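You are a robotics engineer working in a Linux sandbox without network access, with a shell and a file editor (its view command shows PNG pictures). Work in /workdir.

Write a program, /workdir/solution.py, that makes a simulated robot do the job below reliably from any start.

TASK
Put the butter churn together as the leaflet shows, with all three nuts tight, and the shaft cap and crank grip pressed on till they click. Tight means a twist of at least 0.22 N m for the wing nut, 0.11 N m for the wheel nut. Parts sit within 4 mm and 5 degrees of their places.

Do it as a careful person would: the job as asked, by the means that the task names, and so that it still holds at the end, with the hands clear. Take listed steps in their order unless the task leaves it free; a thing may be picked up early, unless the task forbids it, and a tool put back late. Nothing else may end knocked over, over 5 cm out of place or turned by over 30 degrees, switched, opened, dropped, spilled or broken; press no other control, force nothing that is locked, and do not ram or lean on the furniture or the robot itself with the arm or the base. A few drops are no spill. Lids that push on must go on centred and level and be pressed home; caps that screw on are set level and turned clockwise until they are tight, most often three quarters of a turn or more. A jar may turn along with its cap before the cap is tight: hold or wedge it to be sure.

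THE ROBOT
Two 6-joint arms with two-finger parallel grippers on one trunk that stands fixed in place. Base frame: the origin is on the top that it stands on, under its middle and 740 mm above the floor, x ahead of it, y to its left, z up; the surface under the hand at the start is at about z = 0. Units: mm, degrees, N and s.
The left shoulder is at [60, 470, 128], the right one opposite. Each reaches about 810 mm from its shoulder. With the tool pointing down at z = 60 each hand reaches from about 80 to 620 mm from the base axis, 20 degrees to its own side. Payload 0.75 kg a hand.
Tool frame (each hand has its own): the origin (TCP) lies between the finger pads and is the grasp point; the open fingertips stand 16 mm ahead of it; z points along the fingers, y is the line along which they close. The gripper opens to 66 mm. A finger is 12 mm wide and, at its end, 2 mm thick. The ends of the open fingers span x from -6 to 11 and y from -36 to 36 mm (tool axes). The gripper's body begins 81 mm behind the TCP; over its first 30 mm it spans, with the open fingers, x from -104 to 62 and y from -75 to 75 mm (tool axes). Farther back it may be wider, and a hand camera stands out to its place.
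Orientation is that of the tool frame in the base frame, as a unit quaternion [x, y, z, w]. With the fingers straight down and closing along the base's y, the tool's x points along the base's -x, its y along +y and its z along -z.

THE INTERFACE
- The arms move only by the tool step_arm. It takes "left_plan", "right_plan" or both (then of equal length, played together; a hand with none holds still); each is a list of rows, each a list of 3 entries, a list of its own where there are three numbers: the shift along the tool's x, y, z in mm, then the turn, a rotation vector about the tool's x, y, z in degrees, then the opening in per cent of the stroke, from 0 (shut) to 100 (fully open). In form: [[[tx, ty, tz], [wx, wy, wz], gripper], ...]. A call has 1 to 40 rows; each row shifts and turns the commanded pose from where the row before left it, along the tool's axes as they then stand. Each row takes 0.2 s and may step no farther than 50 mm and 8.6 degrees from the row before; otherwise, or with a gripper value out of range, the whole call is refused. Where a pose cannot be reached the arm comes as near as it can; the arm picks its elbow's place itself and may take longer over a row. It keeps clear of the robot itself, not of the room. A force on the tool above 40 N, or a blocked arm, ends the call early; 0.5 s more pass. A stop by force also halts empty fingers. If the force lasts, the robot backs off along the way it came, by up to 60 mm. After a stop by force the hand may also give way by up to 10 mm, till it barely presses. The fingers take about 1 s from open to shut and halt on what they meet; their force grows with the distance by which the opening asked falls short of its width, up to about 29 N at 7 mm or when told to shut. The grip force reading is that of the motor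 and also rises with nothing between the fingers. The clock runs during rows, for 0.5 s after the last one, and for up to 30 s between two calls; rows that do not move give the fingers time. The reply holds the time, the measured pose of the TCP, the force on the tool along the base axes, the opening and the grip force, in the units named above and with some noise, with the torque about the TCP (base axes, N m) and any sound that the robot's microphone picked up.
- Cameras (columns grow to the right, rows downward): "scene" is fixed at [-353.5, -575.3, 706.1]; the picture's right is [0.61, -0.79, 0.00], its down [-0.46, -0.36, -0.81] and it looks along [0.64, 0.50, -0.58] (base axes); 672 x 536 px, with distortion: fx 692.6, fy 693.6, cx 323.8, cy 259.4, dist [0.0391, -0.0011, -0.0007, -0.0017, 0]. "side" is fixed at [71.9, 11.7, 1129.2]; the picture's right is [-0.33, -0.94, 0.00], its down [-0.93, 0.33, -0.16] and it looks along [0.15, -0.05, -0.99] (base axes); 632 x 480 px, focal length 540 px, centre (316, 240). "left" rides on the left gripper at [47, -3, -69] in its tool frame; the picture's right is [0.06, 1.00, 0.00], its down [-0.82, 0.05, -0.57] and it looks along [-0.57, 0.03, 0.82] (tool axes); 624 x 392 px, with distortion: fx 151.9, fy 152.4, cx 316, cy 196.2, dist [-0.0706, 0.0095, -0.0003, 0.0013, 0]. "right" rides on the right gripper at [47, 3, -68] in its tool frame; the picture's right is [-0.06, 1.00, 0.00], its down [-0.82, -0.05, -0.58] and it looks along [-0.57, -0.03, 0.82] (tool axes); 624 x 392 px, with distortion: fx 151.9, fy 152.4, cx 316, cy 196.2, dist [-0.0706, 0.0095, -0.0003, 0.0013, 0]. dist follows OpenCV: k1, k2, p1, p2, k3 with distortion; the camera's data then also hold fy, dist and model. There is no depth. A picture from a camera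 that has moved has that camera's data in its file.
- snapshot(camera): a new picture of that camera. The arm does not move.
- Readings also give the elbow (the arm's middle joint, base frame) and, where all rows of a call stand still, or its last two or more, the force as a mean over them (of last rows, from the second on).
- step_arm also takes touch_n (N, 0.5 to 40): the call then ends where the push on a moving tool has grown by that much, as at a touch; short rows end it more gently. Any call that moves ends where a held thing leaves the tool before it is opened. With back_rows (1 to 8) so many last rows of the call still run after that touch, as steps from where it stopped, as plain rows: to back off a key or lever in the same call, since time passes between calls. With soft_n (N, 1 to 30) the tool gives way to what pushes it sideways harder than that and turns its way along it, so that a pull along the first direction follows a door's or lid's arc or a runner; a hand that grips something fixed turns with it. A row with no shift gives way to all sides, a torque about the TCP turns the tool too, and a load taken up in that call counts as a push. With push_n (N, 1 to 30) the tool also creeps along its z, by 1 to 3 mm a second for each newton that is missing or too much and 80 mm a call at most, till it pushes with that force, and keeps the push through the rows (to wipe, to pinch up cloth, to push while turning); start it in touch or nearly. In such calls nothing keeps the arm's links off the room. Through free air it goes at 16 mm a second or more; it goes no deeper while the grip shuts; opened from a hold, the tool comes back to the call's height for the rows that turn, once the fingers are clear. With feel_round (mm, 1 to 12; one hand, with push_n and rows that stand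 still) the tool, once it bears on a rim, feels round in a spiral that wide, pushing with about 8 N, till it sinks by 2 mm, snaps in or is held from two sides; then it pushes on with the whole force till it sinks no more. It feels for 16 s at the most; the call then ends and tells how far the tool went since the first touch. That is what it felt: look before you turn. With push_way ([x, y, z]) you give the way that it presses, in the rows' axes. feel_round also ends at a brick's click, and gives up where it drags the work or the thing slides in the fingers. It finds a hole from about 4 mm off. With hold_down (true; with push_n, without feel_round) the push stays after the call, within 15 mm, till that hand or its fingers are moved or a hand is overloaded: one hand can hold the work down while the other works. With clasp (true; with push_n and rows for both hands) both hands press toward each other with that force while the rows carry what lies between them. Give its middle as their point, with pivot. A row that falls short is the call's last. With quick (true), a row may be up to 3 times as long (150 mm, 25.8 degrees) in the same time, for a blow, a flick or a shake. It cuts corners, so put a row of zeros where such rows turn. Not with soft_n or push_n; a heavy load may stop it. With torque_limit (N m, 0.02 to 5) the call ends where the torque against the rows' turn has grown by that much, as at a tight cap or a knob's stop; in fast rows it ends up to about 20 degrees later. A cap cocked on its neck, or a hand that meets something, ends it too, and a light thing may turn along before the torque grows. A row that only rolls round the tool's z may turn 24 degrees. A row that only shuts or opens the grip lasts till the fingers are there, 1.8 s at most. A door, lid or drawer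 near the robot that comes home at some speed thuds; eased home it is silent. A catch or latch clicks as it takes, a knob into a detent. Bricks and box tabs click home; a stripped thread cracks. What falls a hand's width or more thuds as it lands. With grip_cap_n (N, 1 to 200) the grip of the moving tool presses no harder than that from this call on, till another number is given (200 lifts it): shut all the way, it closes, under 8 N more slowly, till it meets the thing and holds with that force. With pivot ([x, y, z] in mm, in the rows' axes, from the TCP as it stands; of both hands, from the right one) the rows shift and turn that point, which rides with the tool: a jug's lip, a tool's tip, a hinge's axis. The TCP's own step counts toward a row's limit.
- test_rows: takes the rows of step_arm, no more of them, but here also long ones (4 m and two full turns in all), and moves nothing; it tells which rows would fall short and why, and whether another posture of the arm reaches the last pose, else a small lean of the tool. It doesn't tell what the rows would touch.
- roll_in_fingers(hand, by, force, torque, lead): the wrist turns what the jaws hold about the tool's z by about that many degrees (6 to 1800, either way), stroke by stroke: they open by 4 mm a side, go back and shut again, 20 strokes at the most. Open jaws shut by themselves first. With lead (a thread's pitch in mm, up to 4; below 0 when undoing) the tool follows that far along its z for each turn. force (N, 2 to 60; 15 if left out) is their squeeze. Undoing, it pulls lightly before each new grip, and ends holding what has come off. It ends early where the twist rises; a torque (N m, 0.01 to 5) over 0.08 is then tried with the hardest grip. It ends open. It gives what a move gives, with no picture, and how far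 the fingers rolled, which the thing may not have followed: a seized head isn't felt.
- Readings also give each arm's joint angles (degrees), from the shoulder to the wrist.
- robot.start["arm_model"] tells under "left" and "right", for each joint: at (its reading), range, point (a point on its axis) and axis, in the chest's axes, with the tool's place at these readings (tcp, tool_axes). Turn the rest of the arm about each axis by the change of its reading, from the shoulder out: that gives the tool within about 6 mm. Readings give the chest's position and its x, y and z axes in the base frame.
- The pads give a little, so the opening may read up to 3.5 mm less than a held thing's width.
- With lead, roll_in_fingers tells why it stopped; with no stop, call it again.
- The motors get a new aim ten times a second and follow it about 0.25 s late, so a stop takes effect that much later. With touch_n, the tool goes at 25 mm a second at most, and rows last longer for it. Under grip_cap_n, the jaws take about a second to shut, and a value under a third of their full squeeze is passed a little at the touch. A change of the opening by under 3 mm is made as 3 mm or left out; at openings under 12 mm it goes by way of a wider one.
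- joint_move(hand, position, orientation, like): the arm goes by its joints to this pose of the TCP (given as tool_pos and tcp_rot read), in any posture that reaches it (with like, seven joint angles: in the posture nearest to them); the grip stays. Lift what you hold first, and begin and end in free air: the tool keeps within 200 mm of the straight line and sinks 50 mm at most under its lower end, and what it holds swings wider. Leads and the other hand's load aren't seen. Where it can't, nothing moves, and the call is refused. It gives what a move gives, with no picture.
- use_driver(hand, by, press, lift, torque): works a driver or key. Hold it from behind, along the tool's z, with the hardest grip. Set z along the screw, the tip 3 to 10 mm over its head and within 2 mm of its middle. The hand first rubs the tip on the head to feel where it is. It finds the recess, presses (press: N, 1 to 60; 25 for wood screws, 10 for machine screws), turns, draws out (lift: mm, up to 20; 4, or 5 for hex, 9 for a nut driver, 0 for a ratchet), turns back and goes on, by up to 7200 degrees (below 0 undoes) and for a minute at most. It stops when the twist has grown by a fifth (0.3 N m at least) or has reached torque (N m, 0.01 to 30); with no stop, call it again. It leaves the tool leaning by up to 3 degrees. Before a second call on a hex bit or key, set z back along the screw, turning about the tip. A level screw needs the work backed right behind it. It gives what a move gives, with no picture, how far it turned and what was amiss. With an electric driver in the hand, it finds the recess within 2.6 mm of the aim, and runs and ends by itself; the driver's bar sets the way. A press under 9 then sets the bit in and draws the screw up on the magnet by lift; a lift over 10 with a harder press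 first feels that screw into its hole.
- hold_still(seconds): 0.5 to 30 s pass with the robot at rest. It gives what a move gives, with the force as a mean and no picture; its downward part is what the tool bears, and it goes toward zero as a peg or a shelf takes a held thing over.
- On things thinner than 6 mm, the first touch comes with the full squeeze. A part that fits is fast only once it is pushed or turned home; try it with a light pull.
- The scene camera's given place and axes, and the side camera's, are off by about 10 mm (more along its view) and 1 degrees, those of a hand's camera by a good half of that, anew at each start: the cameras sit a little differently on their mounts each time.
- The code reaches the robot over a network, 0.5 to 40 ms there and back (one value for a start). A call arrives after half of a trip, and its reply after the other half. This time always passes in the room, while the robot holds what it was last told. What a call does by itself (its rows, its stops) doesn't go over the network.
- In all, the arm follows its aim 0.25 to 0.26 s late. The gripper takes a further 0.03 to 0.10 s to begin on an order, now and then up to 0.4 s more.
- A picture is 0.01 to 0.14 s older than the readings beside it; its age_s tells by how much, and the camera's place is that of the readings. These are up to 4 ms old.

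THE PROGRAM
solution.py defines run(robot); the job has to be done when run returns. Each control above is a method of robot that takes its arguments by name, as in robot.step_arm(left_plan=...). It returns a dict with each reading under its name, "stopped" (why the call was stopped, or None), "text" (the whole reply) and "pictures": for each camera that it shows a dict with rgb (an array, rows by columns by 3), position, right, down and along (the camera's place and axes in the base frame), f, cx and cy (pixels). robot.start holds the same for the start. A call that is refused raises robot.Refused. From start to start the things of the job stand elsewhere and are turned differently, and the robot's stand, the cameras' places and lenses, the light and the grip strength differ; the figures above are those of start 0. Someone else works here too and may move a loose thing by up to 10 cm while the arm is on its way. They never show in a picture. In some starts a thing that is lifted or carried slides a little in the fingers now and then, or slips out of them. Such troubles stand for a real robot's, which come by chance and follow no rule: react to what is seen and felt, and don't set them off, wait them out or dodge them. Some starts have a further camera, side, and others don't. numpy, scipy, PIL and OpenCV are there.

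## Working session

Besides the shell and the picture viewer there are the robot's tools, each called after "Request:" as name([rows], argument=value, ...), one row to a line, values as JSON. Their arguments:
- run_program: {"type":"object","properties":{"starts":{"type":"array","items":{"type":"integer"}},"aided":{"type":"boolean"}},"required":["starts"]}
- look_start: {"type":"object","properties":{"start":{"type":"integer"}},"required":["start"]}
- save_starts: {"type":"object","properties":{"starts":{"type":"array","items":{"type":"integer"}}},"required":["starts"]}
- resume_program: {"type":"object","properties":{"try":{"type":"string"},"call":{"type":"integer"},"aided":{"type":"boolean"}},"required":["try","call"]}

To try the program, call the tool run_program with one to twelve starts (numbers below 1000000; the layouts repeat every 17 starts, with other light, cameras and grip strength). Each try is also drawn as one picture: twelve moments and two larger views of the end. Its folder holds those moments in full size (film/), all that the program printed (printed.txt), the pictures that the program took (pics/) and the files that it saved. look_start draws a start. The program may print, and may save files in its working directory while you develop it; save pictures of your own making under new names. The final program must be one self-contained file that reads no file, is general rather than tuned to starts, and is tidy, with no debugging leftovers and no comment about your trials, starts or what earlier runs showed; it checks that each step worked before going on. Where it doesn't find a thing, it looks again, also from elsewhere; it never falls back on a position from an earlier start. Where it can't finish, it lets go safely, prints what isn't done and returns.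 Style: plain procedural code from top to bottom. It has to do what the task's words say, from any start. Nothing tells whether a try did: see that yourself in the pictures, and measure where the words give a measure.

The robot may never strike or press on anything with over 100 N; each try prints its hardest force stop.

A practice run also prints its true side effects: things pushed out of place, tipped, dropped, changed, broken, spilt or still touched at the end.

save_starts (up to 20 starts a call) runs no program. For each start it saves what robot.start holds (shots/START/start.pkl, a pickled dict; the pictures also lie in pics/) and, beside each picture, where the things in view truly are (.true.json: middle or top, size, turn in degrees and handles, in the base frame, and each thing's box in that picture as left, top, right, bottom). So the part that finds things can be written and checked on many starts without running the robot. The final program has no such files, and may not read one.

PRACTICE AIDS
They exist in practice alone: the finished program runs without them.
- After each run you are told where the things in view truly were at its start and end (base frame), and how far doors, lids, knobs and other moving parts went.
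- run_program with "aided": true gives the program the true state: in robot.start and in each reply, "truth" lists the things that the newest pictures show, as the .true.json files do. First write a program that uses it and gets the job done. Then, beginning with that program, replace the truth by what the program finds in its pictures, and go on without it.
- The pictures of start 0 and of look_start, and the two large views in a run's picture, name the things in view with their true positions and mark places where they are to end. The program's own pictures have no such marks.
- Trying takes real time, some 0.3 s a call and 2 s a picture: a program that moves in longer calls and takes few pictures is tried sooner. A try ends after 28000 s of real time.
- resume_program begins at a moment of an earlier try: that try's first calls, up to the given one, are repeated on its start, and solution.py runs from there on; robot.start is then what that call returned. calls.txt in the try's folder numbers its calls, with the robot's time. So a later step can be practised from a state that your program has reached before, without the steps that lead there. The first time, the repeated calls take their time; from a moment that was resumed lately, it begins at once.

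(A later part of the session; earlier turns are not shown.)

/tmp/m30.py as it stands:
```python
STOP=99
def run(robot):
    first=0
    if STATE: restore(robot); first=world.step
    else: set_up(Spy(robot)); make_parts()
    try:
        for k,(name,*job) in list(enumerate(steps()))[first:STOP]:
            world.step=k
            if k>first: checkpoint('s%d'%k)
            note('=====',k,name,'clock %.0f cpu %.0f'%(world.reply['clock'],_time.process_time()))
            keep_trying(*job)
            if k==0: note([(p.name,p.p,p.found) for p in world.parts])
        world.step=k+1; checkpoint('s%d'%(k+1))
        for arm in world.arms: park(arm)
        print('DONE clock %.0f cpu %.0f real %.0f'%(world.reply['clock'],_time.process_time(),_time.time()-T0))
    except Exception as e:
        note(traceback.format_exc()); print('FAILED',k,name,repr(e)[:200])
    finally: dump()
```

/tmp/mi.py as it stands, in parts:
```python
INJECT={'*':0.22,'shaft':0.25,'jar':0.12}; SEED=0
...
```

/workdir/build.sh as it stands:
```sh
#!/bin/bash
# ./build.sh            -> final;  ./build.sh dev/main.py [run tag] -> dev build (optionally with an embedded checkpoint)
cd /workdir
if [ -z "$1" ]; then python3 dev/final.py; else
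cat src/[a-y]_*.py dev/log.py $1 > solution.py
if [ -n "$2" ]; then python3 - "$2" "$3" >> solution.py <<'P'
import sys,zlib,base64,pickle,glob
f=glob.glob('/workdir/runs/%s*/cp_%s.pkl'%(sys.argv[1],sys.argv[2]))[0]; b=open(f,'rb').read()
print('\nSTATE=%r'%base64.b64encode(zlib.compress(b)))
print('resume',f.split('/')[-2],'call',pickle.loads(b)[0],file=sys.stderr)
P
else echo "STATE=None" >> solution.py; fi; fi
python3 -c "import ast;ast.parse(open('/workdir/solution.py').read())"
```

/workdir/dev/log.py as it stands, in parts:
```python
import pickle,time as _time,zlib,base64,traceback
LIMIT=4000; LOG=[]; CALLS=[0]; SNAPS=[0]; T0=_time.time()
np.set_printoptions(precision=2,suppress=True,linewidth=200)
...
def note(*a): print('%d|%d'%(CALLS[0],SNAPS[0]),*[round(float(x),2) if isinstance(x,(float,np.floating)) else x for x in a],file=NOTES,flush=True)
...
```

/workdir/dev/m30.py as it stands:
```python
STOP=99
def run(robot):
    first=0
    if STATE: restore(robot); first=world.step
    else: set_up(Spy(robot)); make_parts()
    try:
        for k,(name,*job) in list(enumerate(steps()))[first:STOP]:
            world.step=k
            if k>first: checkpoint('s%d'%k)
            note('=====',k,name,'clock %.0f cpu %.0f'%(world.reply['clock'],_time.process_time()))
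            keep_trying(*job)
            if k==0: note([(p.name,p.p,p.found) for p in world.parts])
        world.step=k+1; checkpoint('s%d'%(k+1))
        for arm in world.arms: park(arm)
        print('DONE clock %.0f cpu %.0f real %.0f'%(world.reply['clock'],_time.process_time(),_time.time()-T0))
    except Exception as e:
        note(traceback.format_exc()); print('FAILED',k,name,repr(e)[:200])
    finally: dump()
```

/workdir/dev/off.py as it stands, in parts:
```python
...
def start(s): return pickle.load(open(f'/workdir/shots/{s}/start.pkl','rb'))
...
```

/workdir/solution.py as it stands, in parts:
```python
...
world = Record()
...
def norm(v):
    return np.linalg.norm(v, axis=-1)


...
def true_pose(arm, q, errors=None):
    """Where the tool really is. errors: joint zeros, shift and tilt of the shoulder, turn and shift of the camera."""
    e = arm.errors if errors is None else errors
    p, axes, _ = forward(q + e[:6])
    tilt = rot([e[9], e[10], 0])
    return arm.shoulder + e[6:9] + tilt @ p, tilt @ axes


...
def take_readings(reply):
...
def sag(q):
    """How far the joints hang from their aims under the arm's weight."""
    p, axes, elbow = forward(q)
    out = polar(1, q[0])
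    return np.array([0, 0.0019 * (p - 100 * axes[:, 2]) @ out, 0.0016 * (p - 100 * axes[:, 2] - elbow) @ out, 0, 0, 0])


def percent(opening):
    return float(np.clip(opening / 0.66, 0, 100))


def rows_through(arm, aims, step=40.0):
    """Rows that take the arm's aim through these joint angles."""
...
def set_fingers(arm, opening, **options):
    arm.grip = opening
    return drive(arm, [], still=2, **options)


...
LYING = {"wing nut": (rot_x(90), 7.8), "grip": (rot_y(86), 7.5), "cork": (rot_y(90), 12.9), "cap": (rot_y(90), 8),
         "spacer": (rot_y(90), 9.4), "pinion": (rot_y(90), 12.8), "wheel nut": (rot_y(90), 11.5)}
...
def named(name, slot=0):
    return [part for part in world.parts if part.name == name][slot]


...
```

```bash
cd /workdir; cp -r src old/src_058; cat > dev/inject2.py <<'E'
# dev only: opens the fingers in mid-carry near the churn, to practise the recovery
_go=go; DROPS={}; DROP=[None]
def go(arm,path):
    part=arm.held
    if DROP[0] is None: DROP[0]=np.random.default_rng(int(abs(np.array(world.robot.start['pictures']['left']['rgb'],float).sum()))%2**31+SEED)
    key=part and (part.name,part.slot)
    if part and part.name in LYING and len(path)>4 and key not in DROPS and len(DROPS)<2:
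        ks=[k+1 for k,q in enumerate(path) if k>=2 and norm((true_pose(arm,q)[0]-named('base').p)[:2])<110]
        if ks and named('lid').fitted and DROP[0].random()<INJECT.get(part.name,INJECT['*']):
            DROPS[key]=1; k=int(DROP[0].choice(ks))
            rows=rows_through(arm,[q-sag(q) for q in path[:k]],45)
            for r in rows[-2:]: r[2]=percent(part.width+12)
            for first in range(0,len(rows),40): take_readings(world.robot.step_arm(**{arm.name+'_plan':rows[first:first+40]}))
            arm.aim=path[k-1]-sag(path[k-1]); note('INJECT',part.name,k,len(path),arm.p,'from base',arm.p-named('base').p)
            print('dropped on purpose:',part.name)
            set_fingers(arm,0)
    return _go(arm,path)
E
(echo "INJECT={'*':0.2,'wing nut':0.4}; SEED=0"; cat dev/inject2.py dev/m30.py) > /tmp/mi.py; ./build.sh /tmp/mi.py; sed -i 's/^LIMIT=4000/LIMIT=2700/' solution.py; grep -n "^LIMIT" solution.py
```

```text
2908:LIMIT=2700; LOG=[]; CALLS=[0]; SNAPS=[0]; T0=_time.time()
```

Request:
run_program(starts=[165,166,167,168,169,170,171,173,174,175,176,177], aided=true)

```text
start 165: the program ran to its end; ended at 3088 s after 1713 calls; force stops 0; side effects: none; picture: runs/058_start165/film.png
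truly, at the start (base frame, mm): churn base middle [438.0, 29.0, 74.0], turned 124.0 degrees; churn jar middle [203.0, 198.0, 56.0], turned -33.0 degrees; churn shaft middle [450.0, 180.0, 83.0], turned -90.0 degrees; churn paddle middle [549.0, 289.0, 15.0], turned -84.0 degrees; churn paddle middle [539.0, 394.0, 15.0], turned -175.0 degrees; seal ring middle [363.0, 471.0, 7.0], turned -87.0 degrees; churn lid middle [332.0, -246.0, 28.0], turned -87.0 degrees; small pinion middle [353.0, -373.0, 8.0], turned 145.0 degrees; spacer bush middle [435.0, -172.0, 6.0], turned -129.0 degrees; crank wheel middle [388.0, -519.0, 14.0], turned 152.0 degrees; cork stopper middle [215.0, -69.0, 13.0], turned -129.0 degrees; wing nut middle [575.0, -306.0, 8.0], turned -89.0 degrees; wing nut middle [196.0, -185.0, 8.0], turned -15.0 degrees; shaft cap middle [394.0, 210.0, 8.0], turned -44.0 degrees; wheel nut middle [152.0, -121.0, 11.0], turned -68.0 degrees; crank grip middle [335.0, 203.0, 10.0], turned 64.0 degrees
truly, at the end (base frame, mm): churn base middle [332.0, 121.0, 74.0], turned 119.0 degrees; churn jar middle [331.0, 120.0, 66.0], turned -16.0 degrees; churn shaft middle [331.0, 120.0, 96.0], turned -92.0 degrees; churn paddle middle [331.0, 120.0, 92.0], turned 176.0 degrees; churn paddle middle [331.0, 120.0, 62.0], turned 176.0 degrees; seal ring middle [331.0, 119.0, 118.0], turned -131.0 degrees; churn lid middle [334.0, 122.0, 152.0], turned -61.0 degrees; small pinion middle [330.0, 120.0, 159.0], turned -84.0 degrees; spacer bush middle [375.0, 145.0, 145.0], turned -69.0 degrees; crank wheel middle [375.0, 145.0, 165.0], turned -30.0 degrees; cork stopper middle [301.0, 105.0, 140.0], turned 4.0 degrees; wing nut middle [297.0, 184.0, 149.0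], turned -176.0 degrees; wing nut middle [366.0, 57.0, 149.0], turned -82.0 degrees; shaft cap middle [330.0, 120.0, 175.0], turned 122.0 degrees; wheel nut middle [152.0, -121.0, 11.0], turned -68.0 degrees; crank grip middle [425.0, 336.0, 24.0], turned 37.0 degrees
dropped on purpose: wing nut
Trying again: the wing nut has slipped out of the fingers
Trying again: the wing nut is not where it was
Trying again: the fingers have not got hold of the wing nut
Trying again: the wing nut is not where it was
Trying again: the wing nut has slid in the fingers
dropped on purpose: wing nut
Trying again: the wing nut has slipped out of the fingers
FAILED 16 the wheel nut KeyError('TIME LIMIT')

start 166: the program ran to its end; ended at 2240 s after 1062 calls; force stops 0; side effects: none; picture: runs/058_start166/film.png
truly, at the start (base frame, mm): churn base middle [262.0, 86.0, 74.0], turned -108.0 degrees; churn jar middle [123.0, 294.0, 56.0], turned 60.0 degrees; churn shaft middle [350.0, 230.0, 83.0], turned -90.0 degrees; churn paddle middle [455.0, 370.0, 15.0], turned 50.0 degrees; churn paddle middle [441.0, 536.0, 15.0], turned 35.0 degrees; seal ring middle [255.0, 452.0, 7.0], turned 18.0 degrees; churn lid middle [155.0, -157.0, 28.0], turned 84.0 degrees; small pinion middle [281.0, -100.0, 8.0], turned 41.0 degrees; spacer bush middle [260.0, -192.0, 6.0], turned -12.0 degrees; crank wheel middle [303.0, -359.0, 14.0], turned -13.0 degrees; cork stopper middle [385.0, -231.0, 13.0], turned 122.0 degrees; wing nut middle [352.0, -149.0, 8.0], turned -160.0 degrees; wing nut middle [455.0, -319.0, 8.0], turned -13.0 degrees; shaft cap middle [221.0, 306.0, 8.0], turned -172.0 degrees; wheel nut middle [457.0, -225.0, 11.0], turned 88.0 degrees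; crank grip middle [322.0, 305.0, 10.0], turned -149.0 degrees
truly, at the end (base frame, mm): churn base middle [261.0, 86.0, 74.0], turned -110.0 degrees; churn jar middle [260.0, 85.0, 66.0], turned 73.0 degrees; churn shaft middle [261.0, 86.0, 96.0], turned -108.0 degrees; churn paddle middle [260.0, 86.0, 62.0], turned -17.0 degrees; churn paddle middle [261.0, 86.0, 92.0], turned -17.0 degrees; seal ring middle [259.0, 85.0, 118.0], turned -73.0 degrees; churn lid middle [265.0, 85.0, 152.0], turned -110.0 degrees; small pinion middle [281.0, -100.0, 8.0], turned 41.0 degrees; spacer bush middle [260.0, -192.0, 6.0], turned -12.0 degrees; crank wheel middle [303.0, -359.0, 14.0], turned -13.0 degrees; cork stopper middle [385.0, -231.0, 13.0], turned 122.0 degrees; wing nut middle [284.0, 139.0, 151.0], turned -93.0 degrees; wing nut middle [237.0, 19.0, 150.0], turned 156.0 degrees; shaft cap middle [221.0, 306.0, 8.0], turned -172.0 degrees; wheel nut middle [457.0, -225.0, 11.0], turned 88.0 degrees; crank grip middle [321.0, 307.0, 10.0], turned 145.0 degrees
dropped on purpose: wing nut
Trying again: the wing nut has slipped out of the fingers
Trying again: the pinion is not to be found
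Trying again: the wing nut is not where it was
Trying again: the fingers do not get round the wing nut
Trying again: the wing nut is not where it was
Trying again: the fingers do not get round the wing nut
Trying again: the wing nut is not where it was
Trying again: the wing nut is not where it was
Trying again: the fingers do not get round the wing nut
Trying again: the wing nut is not where it was
Trying again: the wing nut is not where it was
FAILED 9 the wing nut Trouble('the wing nut is not where it was')

start 167: the program ran to its end; ended at 3033 s after 1623 calls; force stops 0; side effects: none; picture: runs/058_start167/film.png
truly, at the start (base frame, mm): churn base middle [388.0, -123.0, 74.0], turned 77.0 degrees; churn jar middle [184.0, 31.0, 56.0], turned 101.0 degrees; churn shaft middle [450.0, 180.0, 83.0], turned -90.0 degrees; churn paddle middle [451.0, 314.0, 15.0], turned -127.0 degrees; churn paddle middle [406.0, 477.0, 15.0], turned -60.0 degrees; seal ring middle [289.0, 324.0, 7.0], turned -88.0 degrees; churn lid middle [170.0, -141.0, 28.0], turned 87.0 degrees; small pinion middle [404.0, -283.0, 8.0], turned -175.0 degrees; spacer bush middle [551.0, -458.0, 6.0], turned 71.0 degrees; crank wheel middle [267.0, -316.0, 14.0], turned 139.0 degrees; cork stopper middle [523.0, -143.0, 13.0], turned -77.0 degrees; wing nut middle [603.0, -294.0, 8.0], turned 164.0 degrees; wing nut middle [521.0, -238.0, 8.0], turned -126.0 degrees; shaft cap middle [376.0, 160.0, 8.0], turned -24.0 degrees; wheel nut middle [378.0, -363.0, 11.0], turned -147.0 degrees; crank grip middle [238.0, 145.0, 10.0], turned 58.0 degrees
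truly, at the end (base frame, mm): churn base middle [289.0, 105.0, 74.0], turned 118.0 degrees; churn jar middle [290.0, 103.0, 66.0], turned 115.0 degrees; churn shaft middle [290.0, 104.0, 96.0], turned -119.0 degrees; churn paddle middle [290.0, 104.0, 92.0], turned 152.0 degrees; churn paddle middle [290.0, 104.0, 62.0], turned -116.0 degrees; seal ring middle [289.0, 102.0, 118.0], turned -102.0 degrees; churn lid middle [293.0, 106.0, 152.0], turned -62.0 degrees; small pinion middle [290.0, 103.0, 159.0], turned -125.0 degrees; crank wheel middle [335.0, 128.0, 165.0], turned -40.0 degrees; cork stopper middle [261.0, 88.0, 140.0], turned -75.0 degrees; wing nut middle [323.0, 41.0, 149.0], turned 113.0 degrees; wing nut middle [256.0, 168.0, 149.0], turned -164.0 degrees; shaft cap middle [290.0, 104.0, 175.0], turned 69.0 degrees; wheel nut middle [335.0, 128.0, 183.0], turned 80.0 degrees; crank grip middle [357.0, 120.0, 186.0], turned 31.0 degrees; leaflet middle [659.0, 10.0, 133.0], turned -90.0 degrees
dropped on purpose: grip
Trying again: the grip has slipped out of the fingers
Trying again: the grip cannot be made out
FAILED 17 the grip KeyError('TIME LIMIT')

start 168: the program ran to its end; ended at 2740 s after 1468 calls; force stops 0; side effects: none; picture: runs/058_start168/film.png
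truly, at the start (base frame, mm): churn base middle [221.0, 96.0, 74.0], turned -166.0 degrees; churn jar middle [137.0, 269.0, 56.0], turned -97.0 degrees; churn shaft middle [400.0, 230.0, 83.0], turned -90.0 degrees; churn paddle middle [544.0, 347.0, 15.0], turned -6.0 degrees; churn paddle middle [445.0, 492.0, 15.0], turned 159.0 degrees; seal ring middle [283.0, 311.0, 7.0], turned -161.0 degrees; churn lid middle [331.0, -163.0, 28.0], turned -3.0 degrees; small pinion middle [376.0, -54.0, 8.0], turned -73.0 degrees; spacer bush middle [444.0, -55.0, 6.0], turned 55.0 degrees; crank wheel middle [363.0, -345.0, 14.0], turned -15.0 degrees; cork stopper middle [444.0, 107.0, 13.0], turned -171.0 degrees; wing nut middle [539.0, -238.0, 8.0], turned -147.0 degrees; wing nut middle [390.0, 15.0, 8.0], turned -23.0 degrees; shaft cap middle [431.0, 295.0, 8.0], turned 100.0 degrees; wheel nut middle [500.0, -388.0, 11.0], turned -70.0 degrees; crank grip middle [138.0, -236.0, 10.0], turned 47.0 degrees
truly, at the end (base frame, mm): churn base middle [219.0, 98.0, 74.0], turned -166.0 degrees; churn jar middle [219.0, 97.0, 66.0], turned -82.0 degrees; churn shaft middle [219.0, 97.0, 96.0], turned -109.0 degrees; churn paddle middle [219.0, 98.0, 62.0], turned 161.0 degrees; churn paddle middle [219.0, 97.0, 92.0], turned 71.0 degrees; seal ring middle [219.0, 97.0, 118.0], turned -177.0 degrees; churn lid middle [221.0, 94.0, 152.0], turned -167.0 degrees; small pinion middle [220.0, 98.0, 159.0], turned -108.0 degrees; spacer bush middle [231.0, 48.0, 145.0], turned 85.0 degrees; crank wheel middle [232.0, 48.0, 164.0], turned 30.0 degrees; cork stopper middle [213.0, 130.0, 140.0], turned 159.0 degrees; wing nut middle [149.0, 81.0, 149.0], turned -84.0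 degrees; wing nut middle [289.0, 115.0, 149.0], turned 38.0 degrees; shaft cap middle [220.0, 98.0, 175.0], turned 70.0 degrees; wheel nut middle [232.0, 48.0, 183.0], turned -165.0 degrees; crank grip middle [193.0, -8.0, 9.0], turned -101.0 degrees
dropped on purpose: wing nut
Trying again: the wing nut has slipped out of the fingers
dropped on purpose: grip
Trying again: the grip has slipped out of the fingers
FAILED 17 the grip KeyError('TIME LIMIT')

start 169: the program ran to its end; ended at 3242 s after 1572 calls; force stops 0; side effects: none; picture: runs/058_start169/film.png
truly, at the start (base frame, mm): churn base middle [360.0, -46.0, 74.0], turned -101.0 degrees; churn jar middle [157.0, 115.0, 56.0], turned -47.0 degrees; churn shaft middle [400.0, 130.0, 83.0], turned -90.0 degrees; churn paddle middle [484.0, 260.0, 15.0], turned -160.0 degrees; churn paddle middle [634.0, 282.0, 15.0], turned -117.0 degrees; seal ring middle [343.0, 438.0, 7.0], turned -66.0 degrees; churn lid middle [295.0, -262.0, 28.0], turned -92.0 degrees; small pinion middle [410.0, -204.0, 8.0], turned -165.0 degrees; spacer bush middle [451.0, -260.0, 6.0], turned 79.0 degrees; crank wheel middle [353.0, -432.0, 14.0], turned -113.0 degrees; cork stopper middle [149.0, -183.0, 13.0], turned 67.0 degrees; wing nut middle [554.0, -367.0, 8.0], turned 130.0 degrees; wing nut middle [403.0, -563.0, 8.0], turned 107.0 degrees; shaft cap middle [257.0, 216.0, 8.0], turned -51.0 degrees; wheel nut middle [145.0, -281.0, 11.0], turned -155.0 degrees; crank grip middle [205.0, -78.0, 10.0], turned -80.0 degrees
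truly, at the end (base frame, mm): churn base middle [273.0, 84.0, 74.0], turned -71.0 degrees; churn jar middle [272.0, 83.0, 66.0], turned -31.0 degrees; churn shaft middle [273.0, 83.0, 96.0], turned -105.0 degrees; churn paddle middle [272.0, 83.0, 92.0], turned 169.0 degrees; churn paddle middle [273.0, 83.0, 62.0], turned 165.0 degrees; seal ring middle [272.0, 84.0, 118.0], turned -111.0 degrees; churn lid middle [277.0, 85.0, 152.0], turned -71.0 degrees; small pinion middle [419.0, -211.0, 8.0], turned -160.0 degrees; spacer bush middle [451.0, -260.0, 6.0], turned 79.0 degrees; crank wheel middle [353.0, -432.0, 14.0], turned -113.0 degrees; cork stopper middle [149.0, -183.0, 13.0], turned 67.0 degrees; wing nut middle [224.0, 142.0, 20.0], turned -94.0 degrees; wing nut middle [296.0, 16.0, 150.0], turned -164.0 degrees; shaft cap middle [219.0, 281.0, 8.0], turned -51.0 degrees; wheel nut middle [145.0, -281.0, 11.0], turned -155.0 degrees; crank grip middle [125.0, -61.0, 24.0], turned -8.0 degrees
dropped on purpose: wing nut
Trying again: the wing nut has slipped out of the fingers
dropped on purpose: wing nut
Trying again: the wing nut has slipped out of the fingers
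Trying again: the wing nut cannot be taken
Trying again: the wing nut cannot be taken
Trying again: the wing nut cannot be taken
Trying again: the pinion is not to be found
Trying again: the fingers have not got hold of the wing nut
Trying again: the fingers have not got hold of the wing nut
Trying again: the fingers have not got hold of the wing nut
Trying again: the fingers have not got hold of the wing nut
Trying again: the fingers have not got hold of the wing nut
FAILED 9 the wing nut KeyError('TIME LIMIT')

start 170: the program ran to its end; ended at 2510 s after 1378 calls; force stops 0; side effects: none; picture: runs/058_start170/film.png
truly, at the start (base frame, mm): churn base middle [366.0, 4.0, 74.0], turned -93.0 degrees; churn jar middle [367.0, 247.0, 56.0], turned -88.0 degrees; churn shaft middle [450.0, 180.0, 83.0], turned -90.0 degrees; churn paddle middle [484.0, 286.0, 15.0], turned -94.0 degrees; churn paddle middle [241.0, 400.0, 15.0], turned 36.0 degrees; seal ring middle [211.0, 155.0, 7.0], turned 3.0 degrees; churn lid middle [405.0, -249.0, 28.0], turned -103.0 degrees; small pinion middle [361.0, -447.0, 8.0], turned 126.0 degrees; spacer bush middle [532.0, -290.0, 6.0], turned 29.0 degrees; crank wheel middle [112.0, -107.0, 14.0], turned -29.0 degrees; cork stopper middle [478.0, 54.0, 13.0], turned -3.0 degrees; wing nut middle [475.0, 111.0, 8.0], turned 164.0 degrees; wing nut middle [178.0, -346.0, 8.0], turned 129.0 degrees; shaft cap middle [256.0, -29.0, 8.0], turned -74.0 degrees; wheel nut middle [349.0, -382.0, 11.0], turned 96.0 degrees; crank grip middle [409.0, 146.0, 10.0], turned -95.0 degrees
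truly, at the end (base frame, mm): churn base middle [314.0, 99.0, 74.0], turned -71.0 degrees; churn jar middle [313.0, 98.0, 66.0], turned -123.0 degrees; churn shaft middle [314.0, 99.0, 96.0], turned -94.0 degrees; churn paddle middle [313.0, 99.0, 92.0], turned -94.0 degrees; churn paddle middle [313.0, 99.0, 62.0], turned 86.0 degrees; seal ring middle [313.0, 98.0, 118.0], turned 16.0 degrees; churn lid middle [318.0, 101.0, 152.0], turned -71.0 degrees; small pinion middle [313.0, 99.0, 159.0], turned 86.0 degrees; spacer bush middle [362.0, 116.0, 145.0], turned 113.0 degrees; crank wheel middle [362.0, 116.0, 165.0], turned -88.0 degrees; cork stopper middle [283.0, 88.0, 140.0], turned 55.0 degrees; wing nut middle [337.0, 31.0, 149.0], turned 108.0 degrees; wing nut middle [290.0, 167.0, 149.0], turned -157.0 degrees; shaft cap middle [314.0, 99.0, 175.0], turned -30.0 degrees; wheel nut middle [162.0, -23.0, 11.0], turned -103.0 degrees; crank grip middle [226.0, 278.0, 9.0], turned -13.0 degrees
dropped on purpose: wheel nut
Trying again: the wheel nut has slipped out of the fingers
Trying again: the wheel nut has slid in the fingers
FAILED 16 the wheel nut KeyError('TIME LIMIT')

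start 171: the program ran to its end; ended at 2478 s after 1316 calls; force stops 0; side effects: none; picture: runs/058_start171/film.png
truly, at the start (base frame, mm): churn base middle [322.0, 83.0, 74.0], turned -91.0 degrees; churn jar middle [165.0, 25.0, 56.0], turned 11.0 degrees; churn shaft middle [400.0, 230.0, 83.0], turned -90.0 degrees; churn paddle middle [415.0, 349.0, 15.0], turned -83.0 degrees; churn paddle middle [120.0, 182.0, 15.0], turned 112.0 degrees; seal ring middle [330.0, 479.0, 7.0], turned -18.0 degrees; churn lid middle [215.0, -184.0, 28.0], turned -122.0 degrees; small pinion middle [454.0, 59.0, 8.0], turned 6.0 degrees; spacer bush middle [322.0, -406.0, 6.0], turned -164.0 degrees; crank wheel middle [392.0, -262.0, 14.0], turned -150.0 degrees; cork stopper middle [319.0, 228.0, 13.0], turned 66.0 degrees; wing nut middle [408.0, -129.0, 8.0], turned 61.0 degrees; wing nut middle [503.0, -363.0, 8.0], turned -71.0 degrees; shaft cap middle [437.0, 121.0, 8.0], turned 0.0 degrees; wheel nut middle [490.0, -255.0, 11.0], turned 15.0 degrees; crank grip middle [419.0, -55.0, 10.0], turned 168.0 degrees
truly, at the end (base frame, mm): churn base middle [315.0, 98.0, 74.0], turned -86.0 degrees; churn jar middle [315.0, 97.0, 66.0], turned 11.0 degrees; churn shaft middle [315.0, 97.0, 96.0], turned -120.0 degrees; churn paddle middle [314.0, 97.0, 62.0], turned -120.0 degrees; churn paddle middle [314.0, 97.0, 92.0], turned 150.0 degrees; seal ring middle [314.0, 97.0, 118.0], turned -62.0 degrees; churn lid middle [318.0, 97.0, 152.0], turned -86.0 degrees; small pinion middle [86.0, 352.0, 14.0], turned -84.0 degrees; spacer bush middle [322.0, -406.0, 6.0], turned -164.0 degrees; crank wheel middle [392.0, -262.0, 14.0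], turned -150.0 degrees; cork stopper middle [281.0, 95.0, 140.0], turned 37.0 degrees; wing nut middle [309.0, 170.0, 149.0], turned 14.0 degrees; wing nut middle [320.0, 26.0, 149.0], turned 99.0 degrees; shaft cap middle [177.0, 257.0, 8.0], turned 4.0 degrees; wheel nut middle [490.0, -255.0, 11.0], turned 15.0 degrees; crank grip middle [260.0, 325.0, 10.0], turned -40.0 degrees
dropped on purpose: pinion
Trying again: the pinion has slipped out of the fingers
Trying again: the fingers have not got hold of the pinion
Trying again: the fingers do not get round the pinion
Trying again: the fingers do not get round the pinion
Trying again: no clear way for the left arm
Trying again: the fingers do not get round the pinion
Trying again: the pinion is not where it was
Trying again: the fingers do not get round the pinion
Trying again: the fingers do not get round the pinion
Trying again: the left arm does not get to where it is sent
Trying again: no clear way for the left arm
FAILED 12 the pinion Trouble('the fingers do not get round the pinion')

start 173: the program ran to its end; ended at 3061 s after 1622 calls; force stops 1, the hardest at 46 N; side effects: none; picture: runs/058_start173/film.png
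truly, at the start (base frame, mm): churn base middle [345.0, 7.0, 74.0], turned 163.0 degrees; churn jar middle [234.0, 219.0, 56.0], turned 54.0 degrees; churn shaft middle [450.0, 180.0, 83.0], turned -90.0 degrees; churn paddle middle [385.0, 270.0, 15.0], turned -170.0 degrees; churn paddle middle [687.0, 359.0, 15.0], turned -118.0 degrees; seal ring middle [446.0, 505.0, 7.0], turned -11.0 degrees; churn lid middle [359.0, -189.0, 28.0], turned -87.0 degrees; small pinion middle [395.0, -498.0, 8.0], turned 93.0 degrees; spacer bush middle [609.0, -448.0, 6.0], turned 155.0 degrees; crank wheel middle [183.0, -215.0, 14.0], turned -62.0 degrees; cork stopper middle [314.0, -310.0, 13.0], turned 13.0 degrees; wing nut middle [292.0, -364.0, 8.0], turned 102.0 degrees; wing nut middle [638.0, -345.0, 8.0], turned 174.0 degrees; shaft cap middle [494.0, 277.0, 8.0], turned -179.0 degrees; wheel nut middle [448.0, -333.0, 11.0], turned 69.0 degrees; crank grip middle [145.0, -26.0, 10.0], turned -14.0 degrees
truly, at the end (base frame, mm): churn base middle [280.0, 87.0, 74.0], turned 137.0 degrees; churn jar middle [280.0, 86.0, 66.0], turned 70.0 degrees; churn shaft middle [280.0, 87.0, 96.0], turned -98.0 degrees; churn paddle middle [281.0, 87.0, 92.0], turned 170.0 degrees; churn paddle middle [280.0, 87.0, 62.0], turned 81.0 degrees; seal ring middle [280.0, 87.0, 118.0], turned -86.0 degrees; churn lid middle [283.0, 90.0, 152.0], turned -43.0 degrees; small pinion middle [281.0, 86.0, 159.0], turned 85.0 degrees; spacer bush middle [609.0, -448.0, 6.0], turned 155.0 degrees; crank wheel middle [183.0, -215.0, 14.0], turned -62.0 degrees; cork stopper middle [259.0, 62.0, 140.0], turned 29.0 degrees; wing nut middle [333.0, 38.0, 149.0], turned 86.0 degrees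; wing nut middle [228.0, 136.0, 149.0], turned 10.0 degrees; shaft cap middle [294.0, 476.0, 8.0], turned -20.0 degrees; wheel nut middle [448.0, -333.0, 11.0], turned 69.0 degrees; crank grip middle [142.0, -36.0, 9.0], turned -19.0 degrees
dropped on purpose: wing nut
Trying again: the wing nut has slipped out of the fingers
Trying again: the fingers have not got hold of the wing nut
dropped on purpose: cap
Trying again: the cap has slipped out of the fingers
Trying again: the cap is not where it was
Trying again: the cap cannot be taken
FAILED 13 the cap KeyError('TIME LIMIT')

start 174: the program ran to its end; ended at 2465 s after 1197 calls; force stops 0; side effects: none; picture: runs/058_start174/film.png
truly, at the start (base frame, mm): churn base middle [274.0, 61.0, 74.0], turned -74.0 degrees; churn jar middle [274.0, 255.0, 56.0], turned 67.0 degrees; churn shaft middle [400.0, 230.0, 83.0], turned -90.0 degrees; churn paddle middle [462.0, 350.0, 15.0], turned -98.0 degrees; churn paddle middle [527.0, 541.0, 15.0], turned -152.0 degrees; seal ring middle [289.0, 564.0, 7.0], turned -7.0 degrees; churn lid middle [181.0, -174.0, 28.0], turned -86.0 degrees; small pinion middle [378.0, -280.0, 8.0], turned 135.0 degrees; spacer bush middle [380.0, -160.0, 6.0], turned 61.0 degrees; crank wheel middle [271.0, -357.0, 14.0], turned 99.0 degrees; cork stopper middle [71.0, 157.0, 13.0], turned -52.0 degrees; wing nut middle [127.0, 53.0, 8.0], turned 42.0 degrees; wing nut middle [450.0, -125.0, 8.0], turned 84.0 degrees; shaft cap middle [318.0, 473.0, 8.0], turned 149.0 degrees; wheel nut middle [425.0, 42.0, 11.0], turned -177.0 degrees; crank grip middle [470.0, 237.0, 10.0], turned 132.0 degrees
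truly, at the end (base frame, mm): churn base middle [256.0, 74.0, 74.0], turned -78.0 degrees; churn jar middle [256.0, 73.0, 66.0], turned 38.0 degrees; churn shaft middle [256.0, 73.0, 96.0], turned -118.0 degrees; churn paddle middle [256.0, 72.0, 62.0], turned -118.0 degrees; churn paddle middle [256.0, 73.0, 92.0], turned 152.0 degrees; seal ring middle [257.0, 72.0, 118.0], turned -96.0 degrees; churn lid middle [260.0, 74.0, 152.0], turned -78.0 degrees; small pinion middle [378.0, -280.0, 8.0], turned 135.0 degrees; spacer bush middle [380.0, -160.0, 6.0], turned 61.0 degrees; crank wheel middle [271.0, -357.0, 14.0], turned 99.0 degrees; cork stopper middle [214.0, 280.0, 13.0], turned -53.0 degrees; wing nut middle [217.0, 158.0, 15.0], turned -67.0 degrees; wing nut middle [271.0, 3.0, 150.0], turned 110.0 degrees; shaft cap middle [318.0, 473.0, 8.0], turned 149.0 degrees; wheel nut middle [425.0, 42.0, 11.0], turned -177.0 degrees; crank grip middle [472.0, 238.0, 10.0], turned 66.0 degrees
dropped on purpose: wing nut
Trying again: the wing nut has slipped out of the fingers
Trying again: the wing nut is not where it was
Trying again: the wing nut is not where it was
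Trying again: the wing nut is not where it was
Trying again: the pinion is not to be found
Trying again: the wing nut is not where it was
Trying again: the wing nut is not where it was
Trying again: the wing nut is not where it was
Trying again: the wing nut is not where it was
Trying again: the wing nut is not where it was
Trying again: the wing nut is not where it was
FAILED 9 the wing nut Trouble('the wing nut is not where it was')

start 175: the program ran to its end; ended at 3064 s after 1425 calls; force stops 0; side effects: ch lid is still touched; picture: runs/058_start175/film.png
truly, at the start (base frame, mm): churn base middle [290.0, 0.0, 74.0], turned -81.0 degrees; churn jar middle [99.0, 176.0, 56.0], turned -91.0 degrees; churn shaft middle [350.0, 180.0, 83.0], turned -90.0 degrees; churn paddle middle [301.0, 447.0, 15.0], turned 84.0 degrees; churn paddle middle [543.0, 333.0, 15.0], turned -63.0 degrees; seal ring middle [329.0, 291.0, 7.0], turned 174.0 degrees; churn lid middle [35.0, -187.0, 28.0], turned -101.0 degrees; small pinion middle [312.0, -444.0, 8.0], turned 159.0 degrees; spacer bush middle [377.0, -438.0, 6.0], turned -175.0 degrees; crank wheel middle [308.0, -291.0, 14.0], turned 164.0 degrees; cork stopper middle [418.0, -37.0, 13.0], turned -137.0 degrees; wing nut middle [369.0, -204.0, 8.0], turned -95.0 degrees; wing nut middle [175.0, -162.0, 8.0], turned -156.0 degrees; shaft cap middle [115.0, -50.0, 8.0], turned 108.0 degrees; wheel nut middle [416.0, -173.0, 11.0], turned -54.0 degrees; crank grip middle [175.0, -74.0, 10.0], turned -76.0 degrees
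truly, at the end (base frame, mm): churn base middle [260.0, 81.0, 74.0], turned -70.0 degrees; churn jar middle [261.0, 80.0, 66.0], turned -77.0 degrees; churn shaft middle [261.0, 80.0, 96.0], turned -102.0 degrees; churn paddle middle [261.0, 80.0, 92.0], turned -12.0 degrees; churn paddle middle [261.0, 80.0, 62.0], turned 168.0 degrees; seal ring middle [261.0, 80.0, 118.0], turned 144.0 degrees; churn lid middle [264.0, 82.0, 152.0], turned -70.0 degrees; small pinion middle [333.0, 19.0, 18.0], turned -30.0 degrees; spacer bush middle [377.0, -438.0, 6.0], turned -175.0 degrees; crank wheel middle [287.0, -203.0, 14.0], turned 161.0 degrees; cork stopper middle [230.0, 70.0, 140.0], turned -152.0 degrees; wing nut middle [235.0, 148.0, 149.0], turned -170.0 degrees; wing nut middle [285.0, 13.0, 149.0], turned -91.0 degrees; shaft cap middle [115.0, -50.0, 8.0], turned 108.0 degrees; wheel nut middle [416.0, -173.0, 11.0], turned -54.0 degrees; crank grip middle [295.0, 339.0, 24.0], turned 89.0 degrees
dropped on purpose: wing nut
Trying again: the wing nut has slipped out of the fingers
dropped on purpose: pinion
Trying again: the pinion has slipped out of the fingers
Trying again: the pinion cannot be made out
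Trying again: the pinion cannot be made out
Trying again: the pinion cannot be made out
Trying again: the fingers do not get round the pinion
Trying again: the fingers have not got hold of the pinion
Trying again: the pinion cannot be made out
FAILED 12 the pinion KeyError('TIME LIMIT')

start 176: the program ran to its end; ended at 2804 s after 1439 calls; force stops 0; side effects: none; picture: runs/058_start176/film.png
truly, at the start (base frame, mm): churn base middle [280.0, 46.0, 74.0], turned -102.0 degrees; churn jar middle [217.0, 312.0, 56.0], turned -160.0 degrees; churn shaft middle [400.0, 230.0, 83.0], turned -90.0 degrees; churn paddle middle [525.0, 361.0, 15.0], turned 2.0 degrees; churn paddle middle [378.0, 546.0, 15.0], turned -142.0 degrees; seal ring middle [232.0, 497.0, 7.0], turned -160.0 degrees; churn lid middle [304.0, -165.0, 28.0], turned -90.0 degrees; small pinion middle [157.0, -138.0, 8.0], turned -92.0 degrees; spacer bush middle [421.0, -328.0, 6.0], turned -63.0 degrees; crank wheel middle [94.0, -300.0, 14.0], turned 32.0 degrees; cork stopper middle [143.0, 186.0, 13.0], turned 117.0 degrees; wing nut middle [97.0, 69.0, 8.0], turned -164.0 degrees; wing nut middle [340.0, -335.0, 8.0], turned 39.0 degrees; shaft cap middle [444.0, 123.0, 8.0], turned 149.0 degrees; wheel nut middle [547.0, -219.0, 11.0], turned 82.0 degrees; crank grip middle [425.0, -1.0, 10.0], turned -160.0 degrees
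truly, at the end (base frame, mm): churn base middle [270.0, 77.0, 74.0], turned -92.0 degrees; churn jar middle [270.0, 78.0, 66.0], turned 156.0 degrees; churn shaft middle [270.0, 78.0, 96.0], turned -91.0 degrees; churn paddle middle [270.0, 78.0, 62.0], turned -91.0 degrees; churn paddle middle [270.0, 77.0, 92.0], turned 178.0 degrees; seal ring middle [270.0, 77.0, 118.0], turned -159.0 degrees; churn lid middle [274.0, 77.0, 152.0], turned -91.0 degrees; small pinion middle [270.0, 78.0, 159.0], turned 11.0 degrees; spacer bush middle [321.0, 76.0, 145.0], turned -172.0 degrees; crank wheel middle [321.0, 77.0, 164.0], turned -91.0 degrees; cork stopper middle [237.0, 79.0, 140.0], turned -153.0 degrees; wing nut middle [268.0, 5.0, 149.0], turned -73.0 degrees; wing nut middle [272.0, 149.0, 149.0], turned 15.0 degrees; shaft cap middle [270.0, 78.0, 175.0], turned 134.0 degrees; wheel nut middle [321.0, 76.0, 183.0], turned 163.0 degrees; crank grip middle [321.0, 48.0, 188.0], turned -10.0 degrees
Trying again: the lid cannot be brought to its place
DONE clock 2804 cpu 158 real 2650

start 177: the program ran to its end; ended at 2887 s after 1429 calls; force stops 0; side effects: none; picture: runs/058_start177/film.png
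truly, at the start (base frame, mm): churn base middle [425.0, 88.0, 74.0], turned 85.0 degrees; churn jar middle [230.0, 272.0, 56.0], turned 76.0 degrees; churn shaft middle [450.0, 230.0, 83.0], turned -90.0 degrees; churn paddle middle [541.0, 270.0, 15.0], turned -12.0 degrees; churn paddle middle [484.0, 417.0, 15.0], turned 143.0 degrees; seal ring middle [312.0, 461.0, 7.0], turned -87.0 degrees; churn lid middle [353.0, -148.0, 28.0], turned -86.0 degrees; small pinion middle [241.0, -258.0, 8.0], turned -143.0 degrees; spacer bush middle [395.0, -311.0, 6.0], turned 108.0 degrees; crank wheel middle [288.0, -359.0, 14.0], turned -169.0 degrees; cork stopper middle [285.0, 22.0, 13.0], turned -16.0 degrees; wing nut middle [502.0, -81.0, 8.0], turned -168.0 degrees; wing nut middle [463.0, -203.0, 8.0], turned 175.0 degrees; shaft cap middle [306.0, 100.0, 8.0], turned -34.0 degrees; wheel nut middle [542.0, -311.0, 11.0], turned 43.0 degrees; crank grip middle [152.0, -25.0, 10.0], turned -67.0 degrees
truly, at the end (base frame, mm): churn base middle [330.0, 127.0, 74.0], turned 110.0 degrees; churn jar middle [330.0, 125.0, 66.0], turned 62.0 degrees; churn shaft middle [330.0, 125.0, 96.0], turned -118.0 degrees; churn paddle middle [330.0, 125.0, 62.0], turned -118.0 degrees; churn paddle middle [329.0, 125.0, 92.0], turned 62.0 degrees; seal ring middle [330.0, 125.0, 118.0], turned -134.0 degrees; churn lid middle [332.0, 127.0, 152.0], turned -70.0 degrees; small pinion middle [241.0, -258.0, 8.0], turned -143.0 degrees; spacer bush middle [395.0, -311.0, 6.0], turned 108.0 degrees; crank wheel middle [288.0, -359.0, 14.0], turned -169.0 degrees; cork stopper middle [239.0, -41.0, 13.0], turned -36.0 degrees; wing nut middle [354.0, 59.0, 150.0], turned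 170.0 degrees; wing nut middle [329.0, 33.0, 20.0], turned 19.0 degrees; shaft cap middle [159.0, 78.0, 8.0], turned -54.0 degrees; wheel nut middle [542.0, -311.0, 11.0], turned 43.0 degrees; crank grip middle [296.0, 168.0, 148.0], turned 159.0 degrees
dropped on purpose: wing nut
Trying again: the wing nut has slipped out of the fingers
Trying again: the wing nut is not to be found
dropped on purpose: wing nut
Trying again: the wing nut has slipped out of the fingers
Trying again: the wing nut is not where it was
Trying again: the wing nut is not where it was
Trying again: the wing nut is not where it was
Trying again: the wing nut is not where it was
Trying again: the wing nut is not where it was
Trying again: the wing nut is not where it was
Trying again: the wing nut is not where it was
Trying again: the fingers do not get round the wing nut
Trying again: the wing nut is not where it was
Trying again: the wing nut is not where it was
FAILED 9 the wing nut Trouble('the wing nut is not where it was')
```

```bash
cd /workdir; for s in 165 166 167 168 169 170 171 173 174 175 177; do echo "=== $s"; grep -h "INJECT" runs/058_start$s/notes.txt; done; grep -h "\[cp s17\|\[cp s9 " runs/058_start176/notes.txt
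```

```text
=== 165
700|168 INJECT wing nut 29 42 [333.85  21.17 162.66] from base [   6.83 -103.41  162.66]
1151|292 INJECT wing nut 45 45 [291.77 188.66 187.05] from base [-34.85  63.88 187.05]
=== 166
705|145 INJECT wing nut 61 62 [286.78 156.86 210.18] from base [ 25.74  69.91 210.18]
=== 167
1522|312 INJECT grip 32 33 [367.   115.07 247.47] from base [ 77.6   14.1  247.47]
=== 168
464|117 INJECT wing nut 21 29 [159.36  25.21 163.95] from base [-64.85 -69.32 163.95]
1458|309 INJECT grip 31 45 [182.54   6.82 260.93] from base [-39.66 -89.76 260.93]
=== 169
763|182 INJECT wing nut 36 43 [274.84  -4.17 173.63] from base [  5.83 -85.79 173.63]
1054|247 INJECT wing nut 19 20 [246.42 151.86 191.74] from base [-24.27  69.91 191.74]
=== 170
1303|274 INJECT wheel nut 27 37 [326.25  44.39 192.96] from base [ 10.69 -53.99 192.96]
=== 171
1003|213 INJECT pinion 22 25 [336.   158.29 209.07] from base [ 18.16  55.36 209.07]
=== 173
637|153 INJECT wing nut 38 43 [323.95  23.37 179.  ] from base [ 41.36 -60.62 179.  ]
1458|303 INJECT cap 14 18 [371.42 128.42 192.27] from base [ 88.77  42.85 192.27]
=== 174
834|205 INJECT wing nut 43 43 [246.07 147.66 189.96] from base [-15.08  75.44 189.96]
=== 175
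655|155 INJECT wing nut 29 43 [234.12  59.69 184.97] from base [-32.05 -20.39 184.97]
971|212 INJECT pinion 22 24 [282.89  53.88 201.92] from base [ 17.89 -26.49 201.92]
=== 177
643|164 INJECT wing nut 37 48 [338.77  37.17 176.85] from base [  7.34 -90.53 176.85]
1170|341 INJECT wing nut 26 27 [305.36 196.6  188.3 ] from base [-25.7   67.94 188.3 ]
680|155 [cp s9 call 680 clock 1269 real 1052]
1341|279 [cp s17 call 1341 clock 2630 real 2540]
```

```bash
cd /workdir; f(){ awk '/INJECT/{p=1} p' runs/058_start$1/notes.txt | grep -v "settle\|sink\|guess\|in place\|  hold\|closely\|stroke\|HEARD" | cut -c1-210 | head -${2:-40}; }; echo; f 165 60
```

```text
700|168 INJECT wing nut 29 42 [333.85  21.17 162.66] from base [   6.83 -103.41  162.66]
701|168 SLIP wing nut 0.0 [333.64  22.07 162.81] base [327.03 124.58   0.  ] <at(575,-306) z0.0 y-89.0 t90; rel(-120,118) z21.0 y-103.0 t1>
701|168 TROUBLE the wing nut has slipped out of the fingers
708|171 churn lid 3 [-0.24  0.13  0.  ] -0.17 0.58
708|171 shaft [-0.19 -0.2  17.  ] [0. 0. 1.] -15.01 0.53 <rel(-1,0) z17.0 y-107.0 t0>
708|171 seated? wing nut home [-1.39 -0.55 -0.8 ] 0.04 high [-0.91  0.42  4.07] 0.02 tilt 0.1 <at(575,-306) z0.0 y-89.0 t90; at(346,-201) z-6.0 y-96.0 t90>
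734|183 examine wing nut 2 [201.68 -58.87   7.72] [ 0.97 -0.24  0.01] 76.35 0.46 <at(575,-306) z0.0 y-89.0 t90; at(346,-201) z-6.0 y-96.0 t90>
734|183 shift wing nut right -39 0 [201.68 -58.87   7.72] -> [280.   -40.     0.56] [-0.07  0.01  1.  ]
737|184 hover wing nut right -39 0.24
737|184 TROUBLE the wing nut is not where it was
745|187 churn lid 3 [-0.11  0.3   0.  ] -0.08 0.54
745|187 shaft [-0.19 -0.2  17.  ] [0. 0. 1.] -16.05 0.46 <rel(-1,0) z17.0 y-107.0 t0>
750|189 examine wing nut 2 [203.73 -54.23   7.56] [ 0.78 -0.63  0.04] 50.81 0.47 <at(575,-306) z0.0 y-89.0 t90; at(346,-201) z-6.0 y-96.0 t90>
750|189 shift wing nut right -39 0 [203.73 -54.23   7.56] -> [280.   -40.     0.34] [-0.04  0.01  1.  ]
753|190 hover wing nut right -39 0.29
764|191 at grasp [-0.49  0.75 -1.48] 0.29
765|191 shut 24.1 36
767|191 TROUBLE the fingers have not got hold of the wing nut
774|194 churn lid 3 [ 0.09 -0.02  0.  ] 0.02 0.55
774|194 shaft [-0.19 -0.2  17.  ] [0. 0. 1.] -14.51 0.46 <rel(-1,0) z17.0 y-107.0 t0>
779|196 examine wing nut 2 [222.07 -63.99   7.58] [-0.88  0.47  0.04] -118.46 0.37 <at(575,-306) z0.0 y-89.0 t90; at(346,-201) z-6.0 y-96.0 t90>
779|196 shift wing nut right -30 0 [222.07 -63.99   7.58] -> [280.   -40.     1.55] [-0.2   0.02  0.98]
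782|197 hover wing nut right -30 0.15
782|197 TROUBLE the wing nut is not where it was
791|200 churn lid 3 [ 0.1  -0.43  0.  ] 0.08 0.56
791|200 shaft [-0.19 -0.2  17.  ] [0. 0. 1.] -13.39 0.50 <rel(-1,0) z17.0 y-107.0 t0>
796|202 examine wing nut 2 [226.04 -55.7    7.51] [-0.99  0.12  0.05] -97.79 0.47 <at(575,-306) z0.0 y-89.0 t90; at(346,-201) z-6.0 y-96.0 t90>
800|204 examine cork 2 [213.36 -61.98   0.  ] [0. 0. 1.] 0.0 0.76 <at(218,-65) z0.0 y-130.0 t0>
800|204 shift cork right 0 0 [213.36 -61.98   0.  ] -> [120.  80.   0.] [0. 0. 1.]
803|205 hover cork right 0 0.77
808|206 at grasp [-0.53 -0.86 -0.49] 0.77
809|206 shut 24.3 26
810|207 hold cork [0.06 0.55 0.15] [-0.03  0.01  0.  ] 0.61
824|209 set down [ 1.44  0.98 -0.89] [ 0.3  7.2 11.9]
828|210 rests [121.78  80.19   0.  ] 0.75 <at(128,77) z0.0 y-110.0 t0>
832|212 examine wing nut 2 [222.4  -60.21   0.  ] [0. 0. 1.] -95.72 0.04 <at(575,-306) z0.0 y-89.0 t90; at(346,-201) z-6.0 y-96.0 t90>
911|248 examine wing nut 2 [ 332.86 -195.71    7.73] [ 0.99 -0.11  0.01] 83.4 0.61 <at(575,-306) z0.0 y-89.0 t90; at(346,-201) z-6.0 y-96.0 t90>
911|248 shift wing nut right -39 0 [ 332.86 -195.71    7.73] -> [240.   -60.     0.57] [-0.07 -0.02  1.  ]
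914|249 hover wing nut right -39 0.69
924|250 at grasp [ 0.46 -0.54 -1.6 ] 0.69
925|250 shut 34.7 36
926|251 hold wing nut [0.16 0.51 0.29] [ 0.8   0.02 -1.03] 0.67
937|253 set down [ 1.24 -1.49 -0.05] [ 0.4  0.5 12.3]
941|254 rests [240.98 -61.37   0.  ] 0.70 <at(575,-306) z0.0 y-89.0 t90; at(245,-64) z0.0 y100.0 t0>
946|256 examine wing nut 2 [240.22 -60.61   0.  ] [0. 0. 1.] -79.53 0.61 <at(575,-306) z0.0 y-89.0 t90; at(245,-64) z0.0 y100.0 t0>
950|257 hover wing nut left 0 0.57
959|258 at grasp [-0.18 -0.96  0.39] 0.55
960|258 shut 14.8 15.6
961|259 hold wing nut [0.29 1.   0.05] [-0.14 -0.01  0.07] 0.43
968|261 gauge [-0.75  0.1   5.  ] miss [-0.01 -0.45 -0.33] <at(575,-306) z0.0 y-89.0 t90; rel(-72,-0) z160.0 y-88.0 t0>
975|261 entered [-0.26 -0.34 -4.52] [ 6.1 -7.9  6.5]
975|261 down [-0.26 -0.34  7.48] [ 6.1 -7.9  6.5]
979|261 pull test 1.38 [ -4.9   6.4 -13.5]
985|262   off [-3.09  1.9  -0.39] [ 0.67  0.27 -0.01] 22.01
987|262 afresh 14.8 -52.5 [ 2.91  0.59 20.28] 0.48 [361.94  61.29 144.95] <at(575,-306) z0.0 y-89.0 t90; rel(-72,-0) z145.0 y-4.0 t0>
993|263   off [-0.65  2.81  1.52] [ 0.02  0.08 -0.02] 0.32
995|263 afresh 14.8 -31.8 [ 5.13  0.7  19.02] 0.56 [361.96  61.38 144.23] <at(575,-306) z0.0 y-89.0 t90; rel(-72,-0) z145.0 y155.0 t0>
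1001|264   off [-2.72  2.27 -0.4 ] [ 0.14 -0.03 -0.02] -0.75
1004|264 afresh 14.8 -31.4 [ 3.85  0.73 19.03] 0.53 [362.09  61.34 143.59] <at(575,-306) z0.0 y-89.0 t90; rel(-72,-0) z144.0 y-25.0 t0>
1010|265   off [-0.88  2.52 -0.59] [ 0.08  0.13 -0.02] 0.57
```

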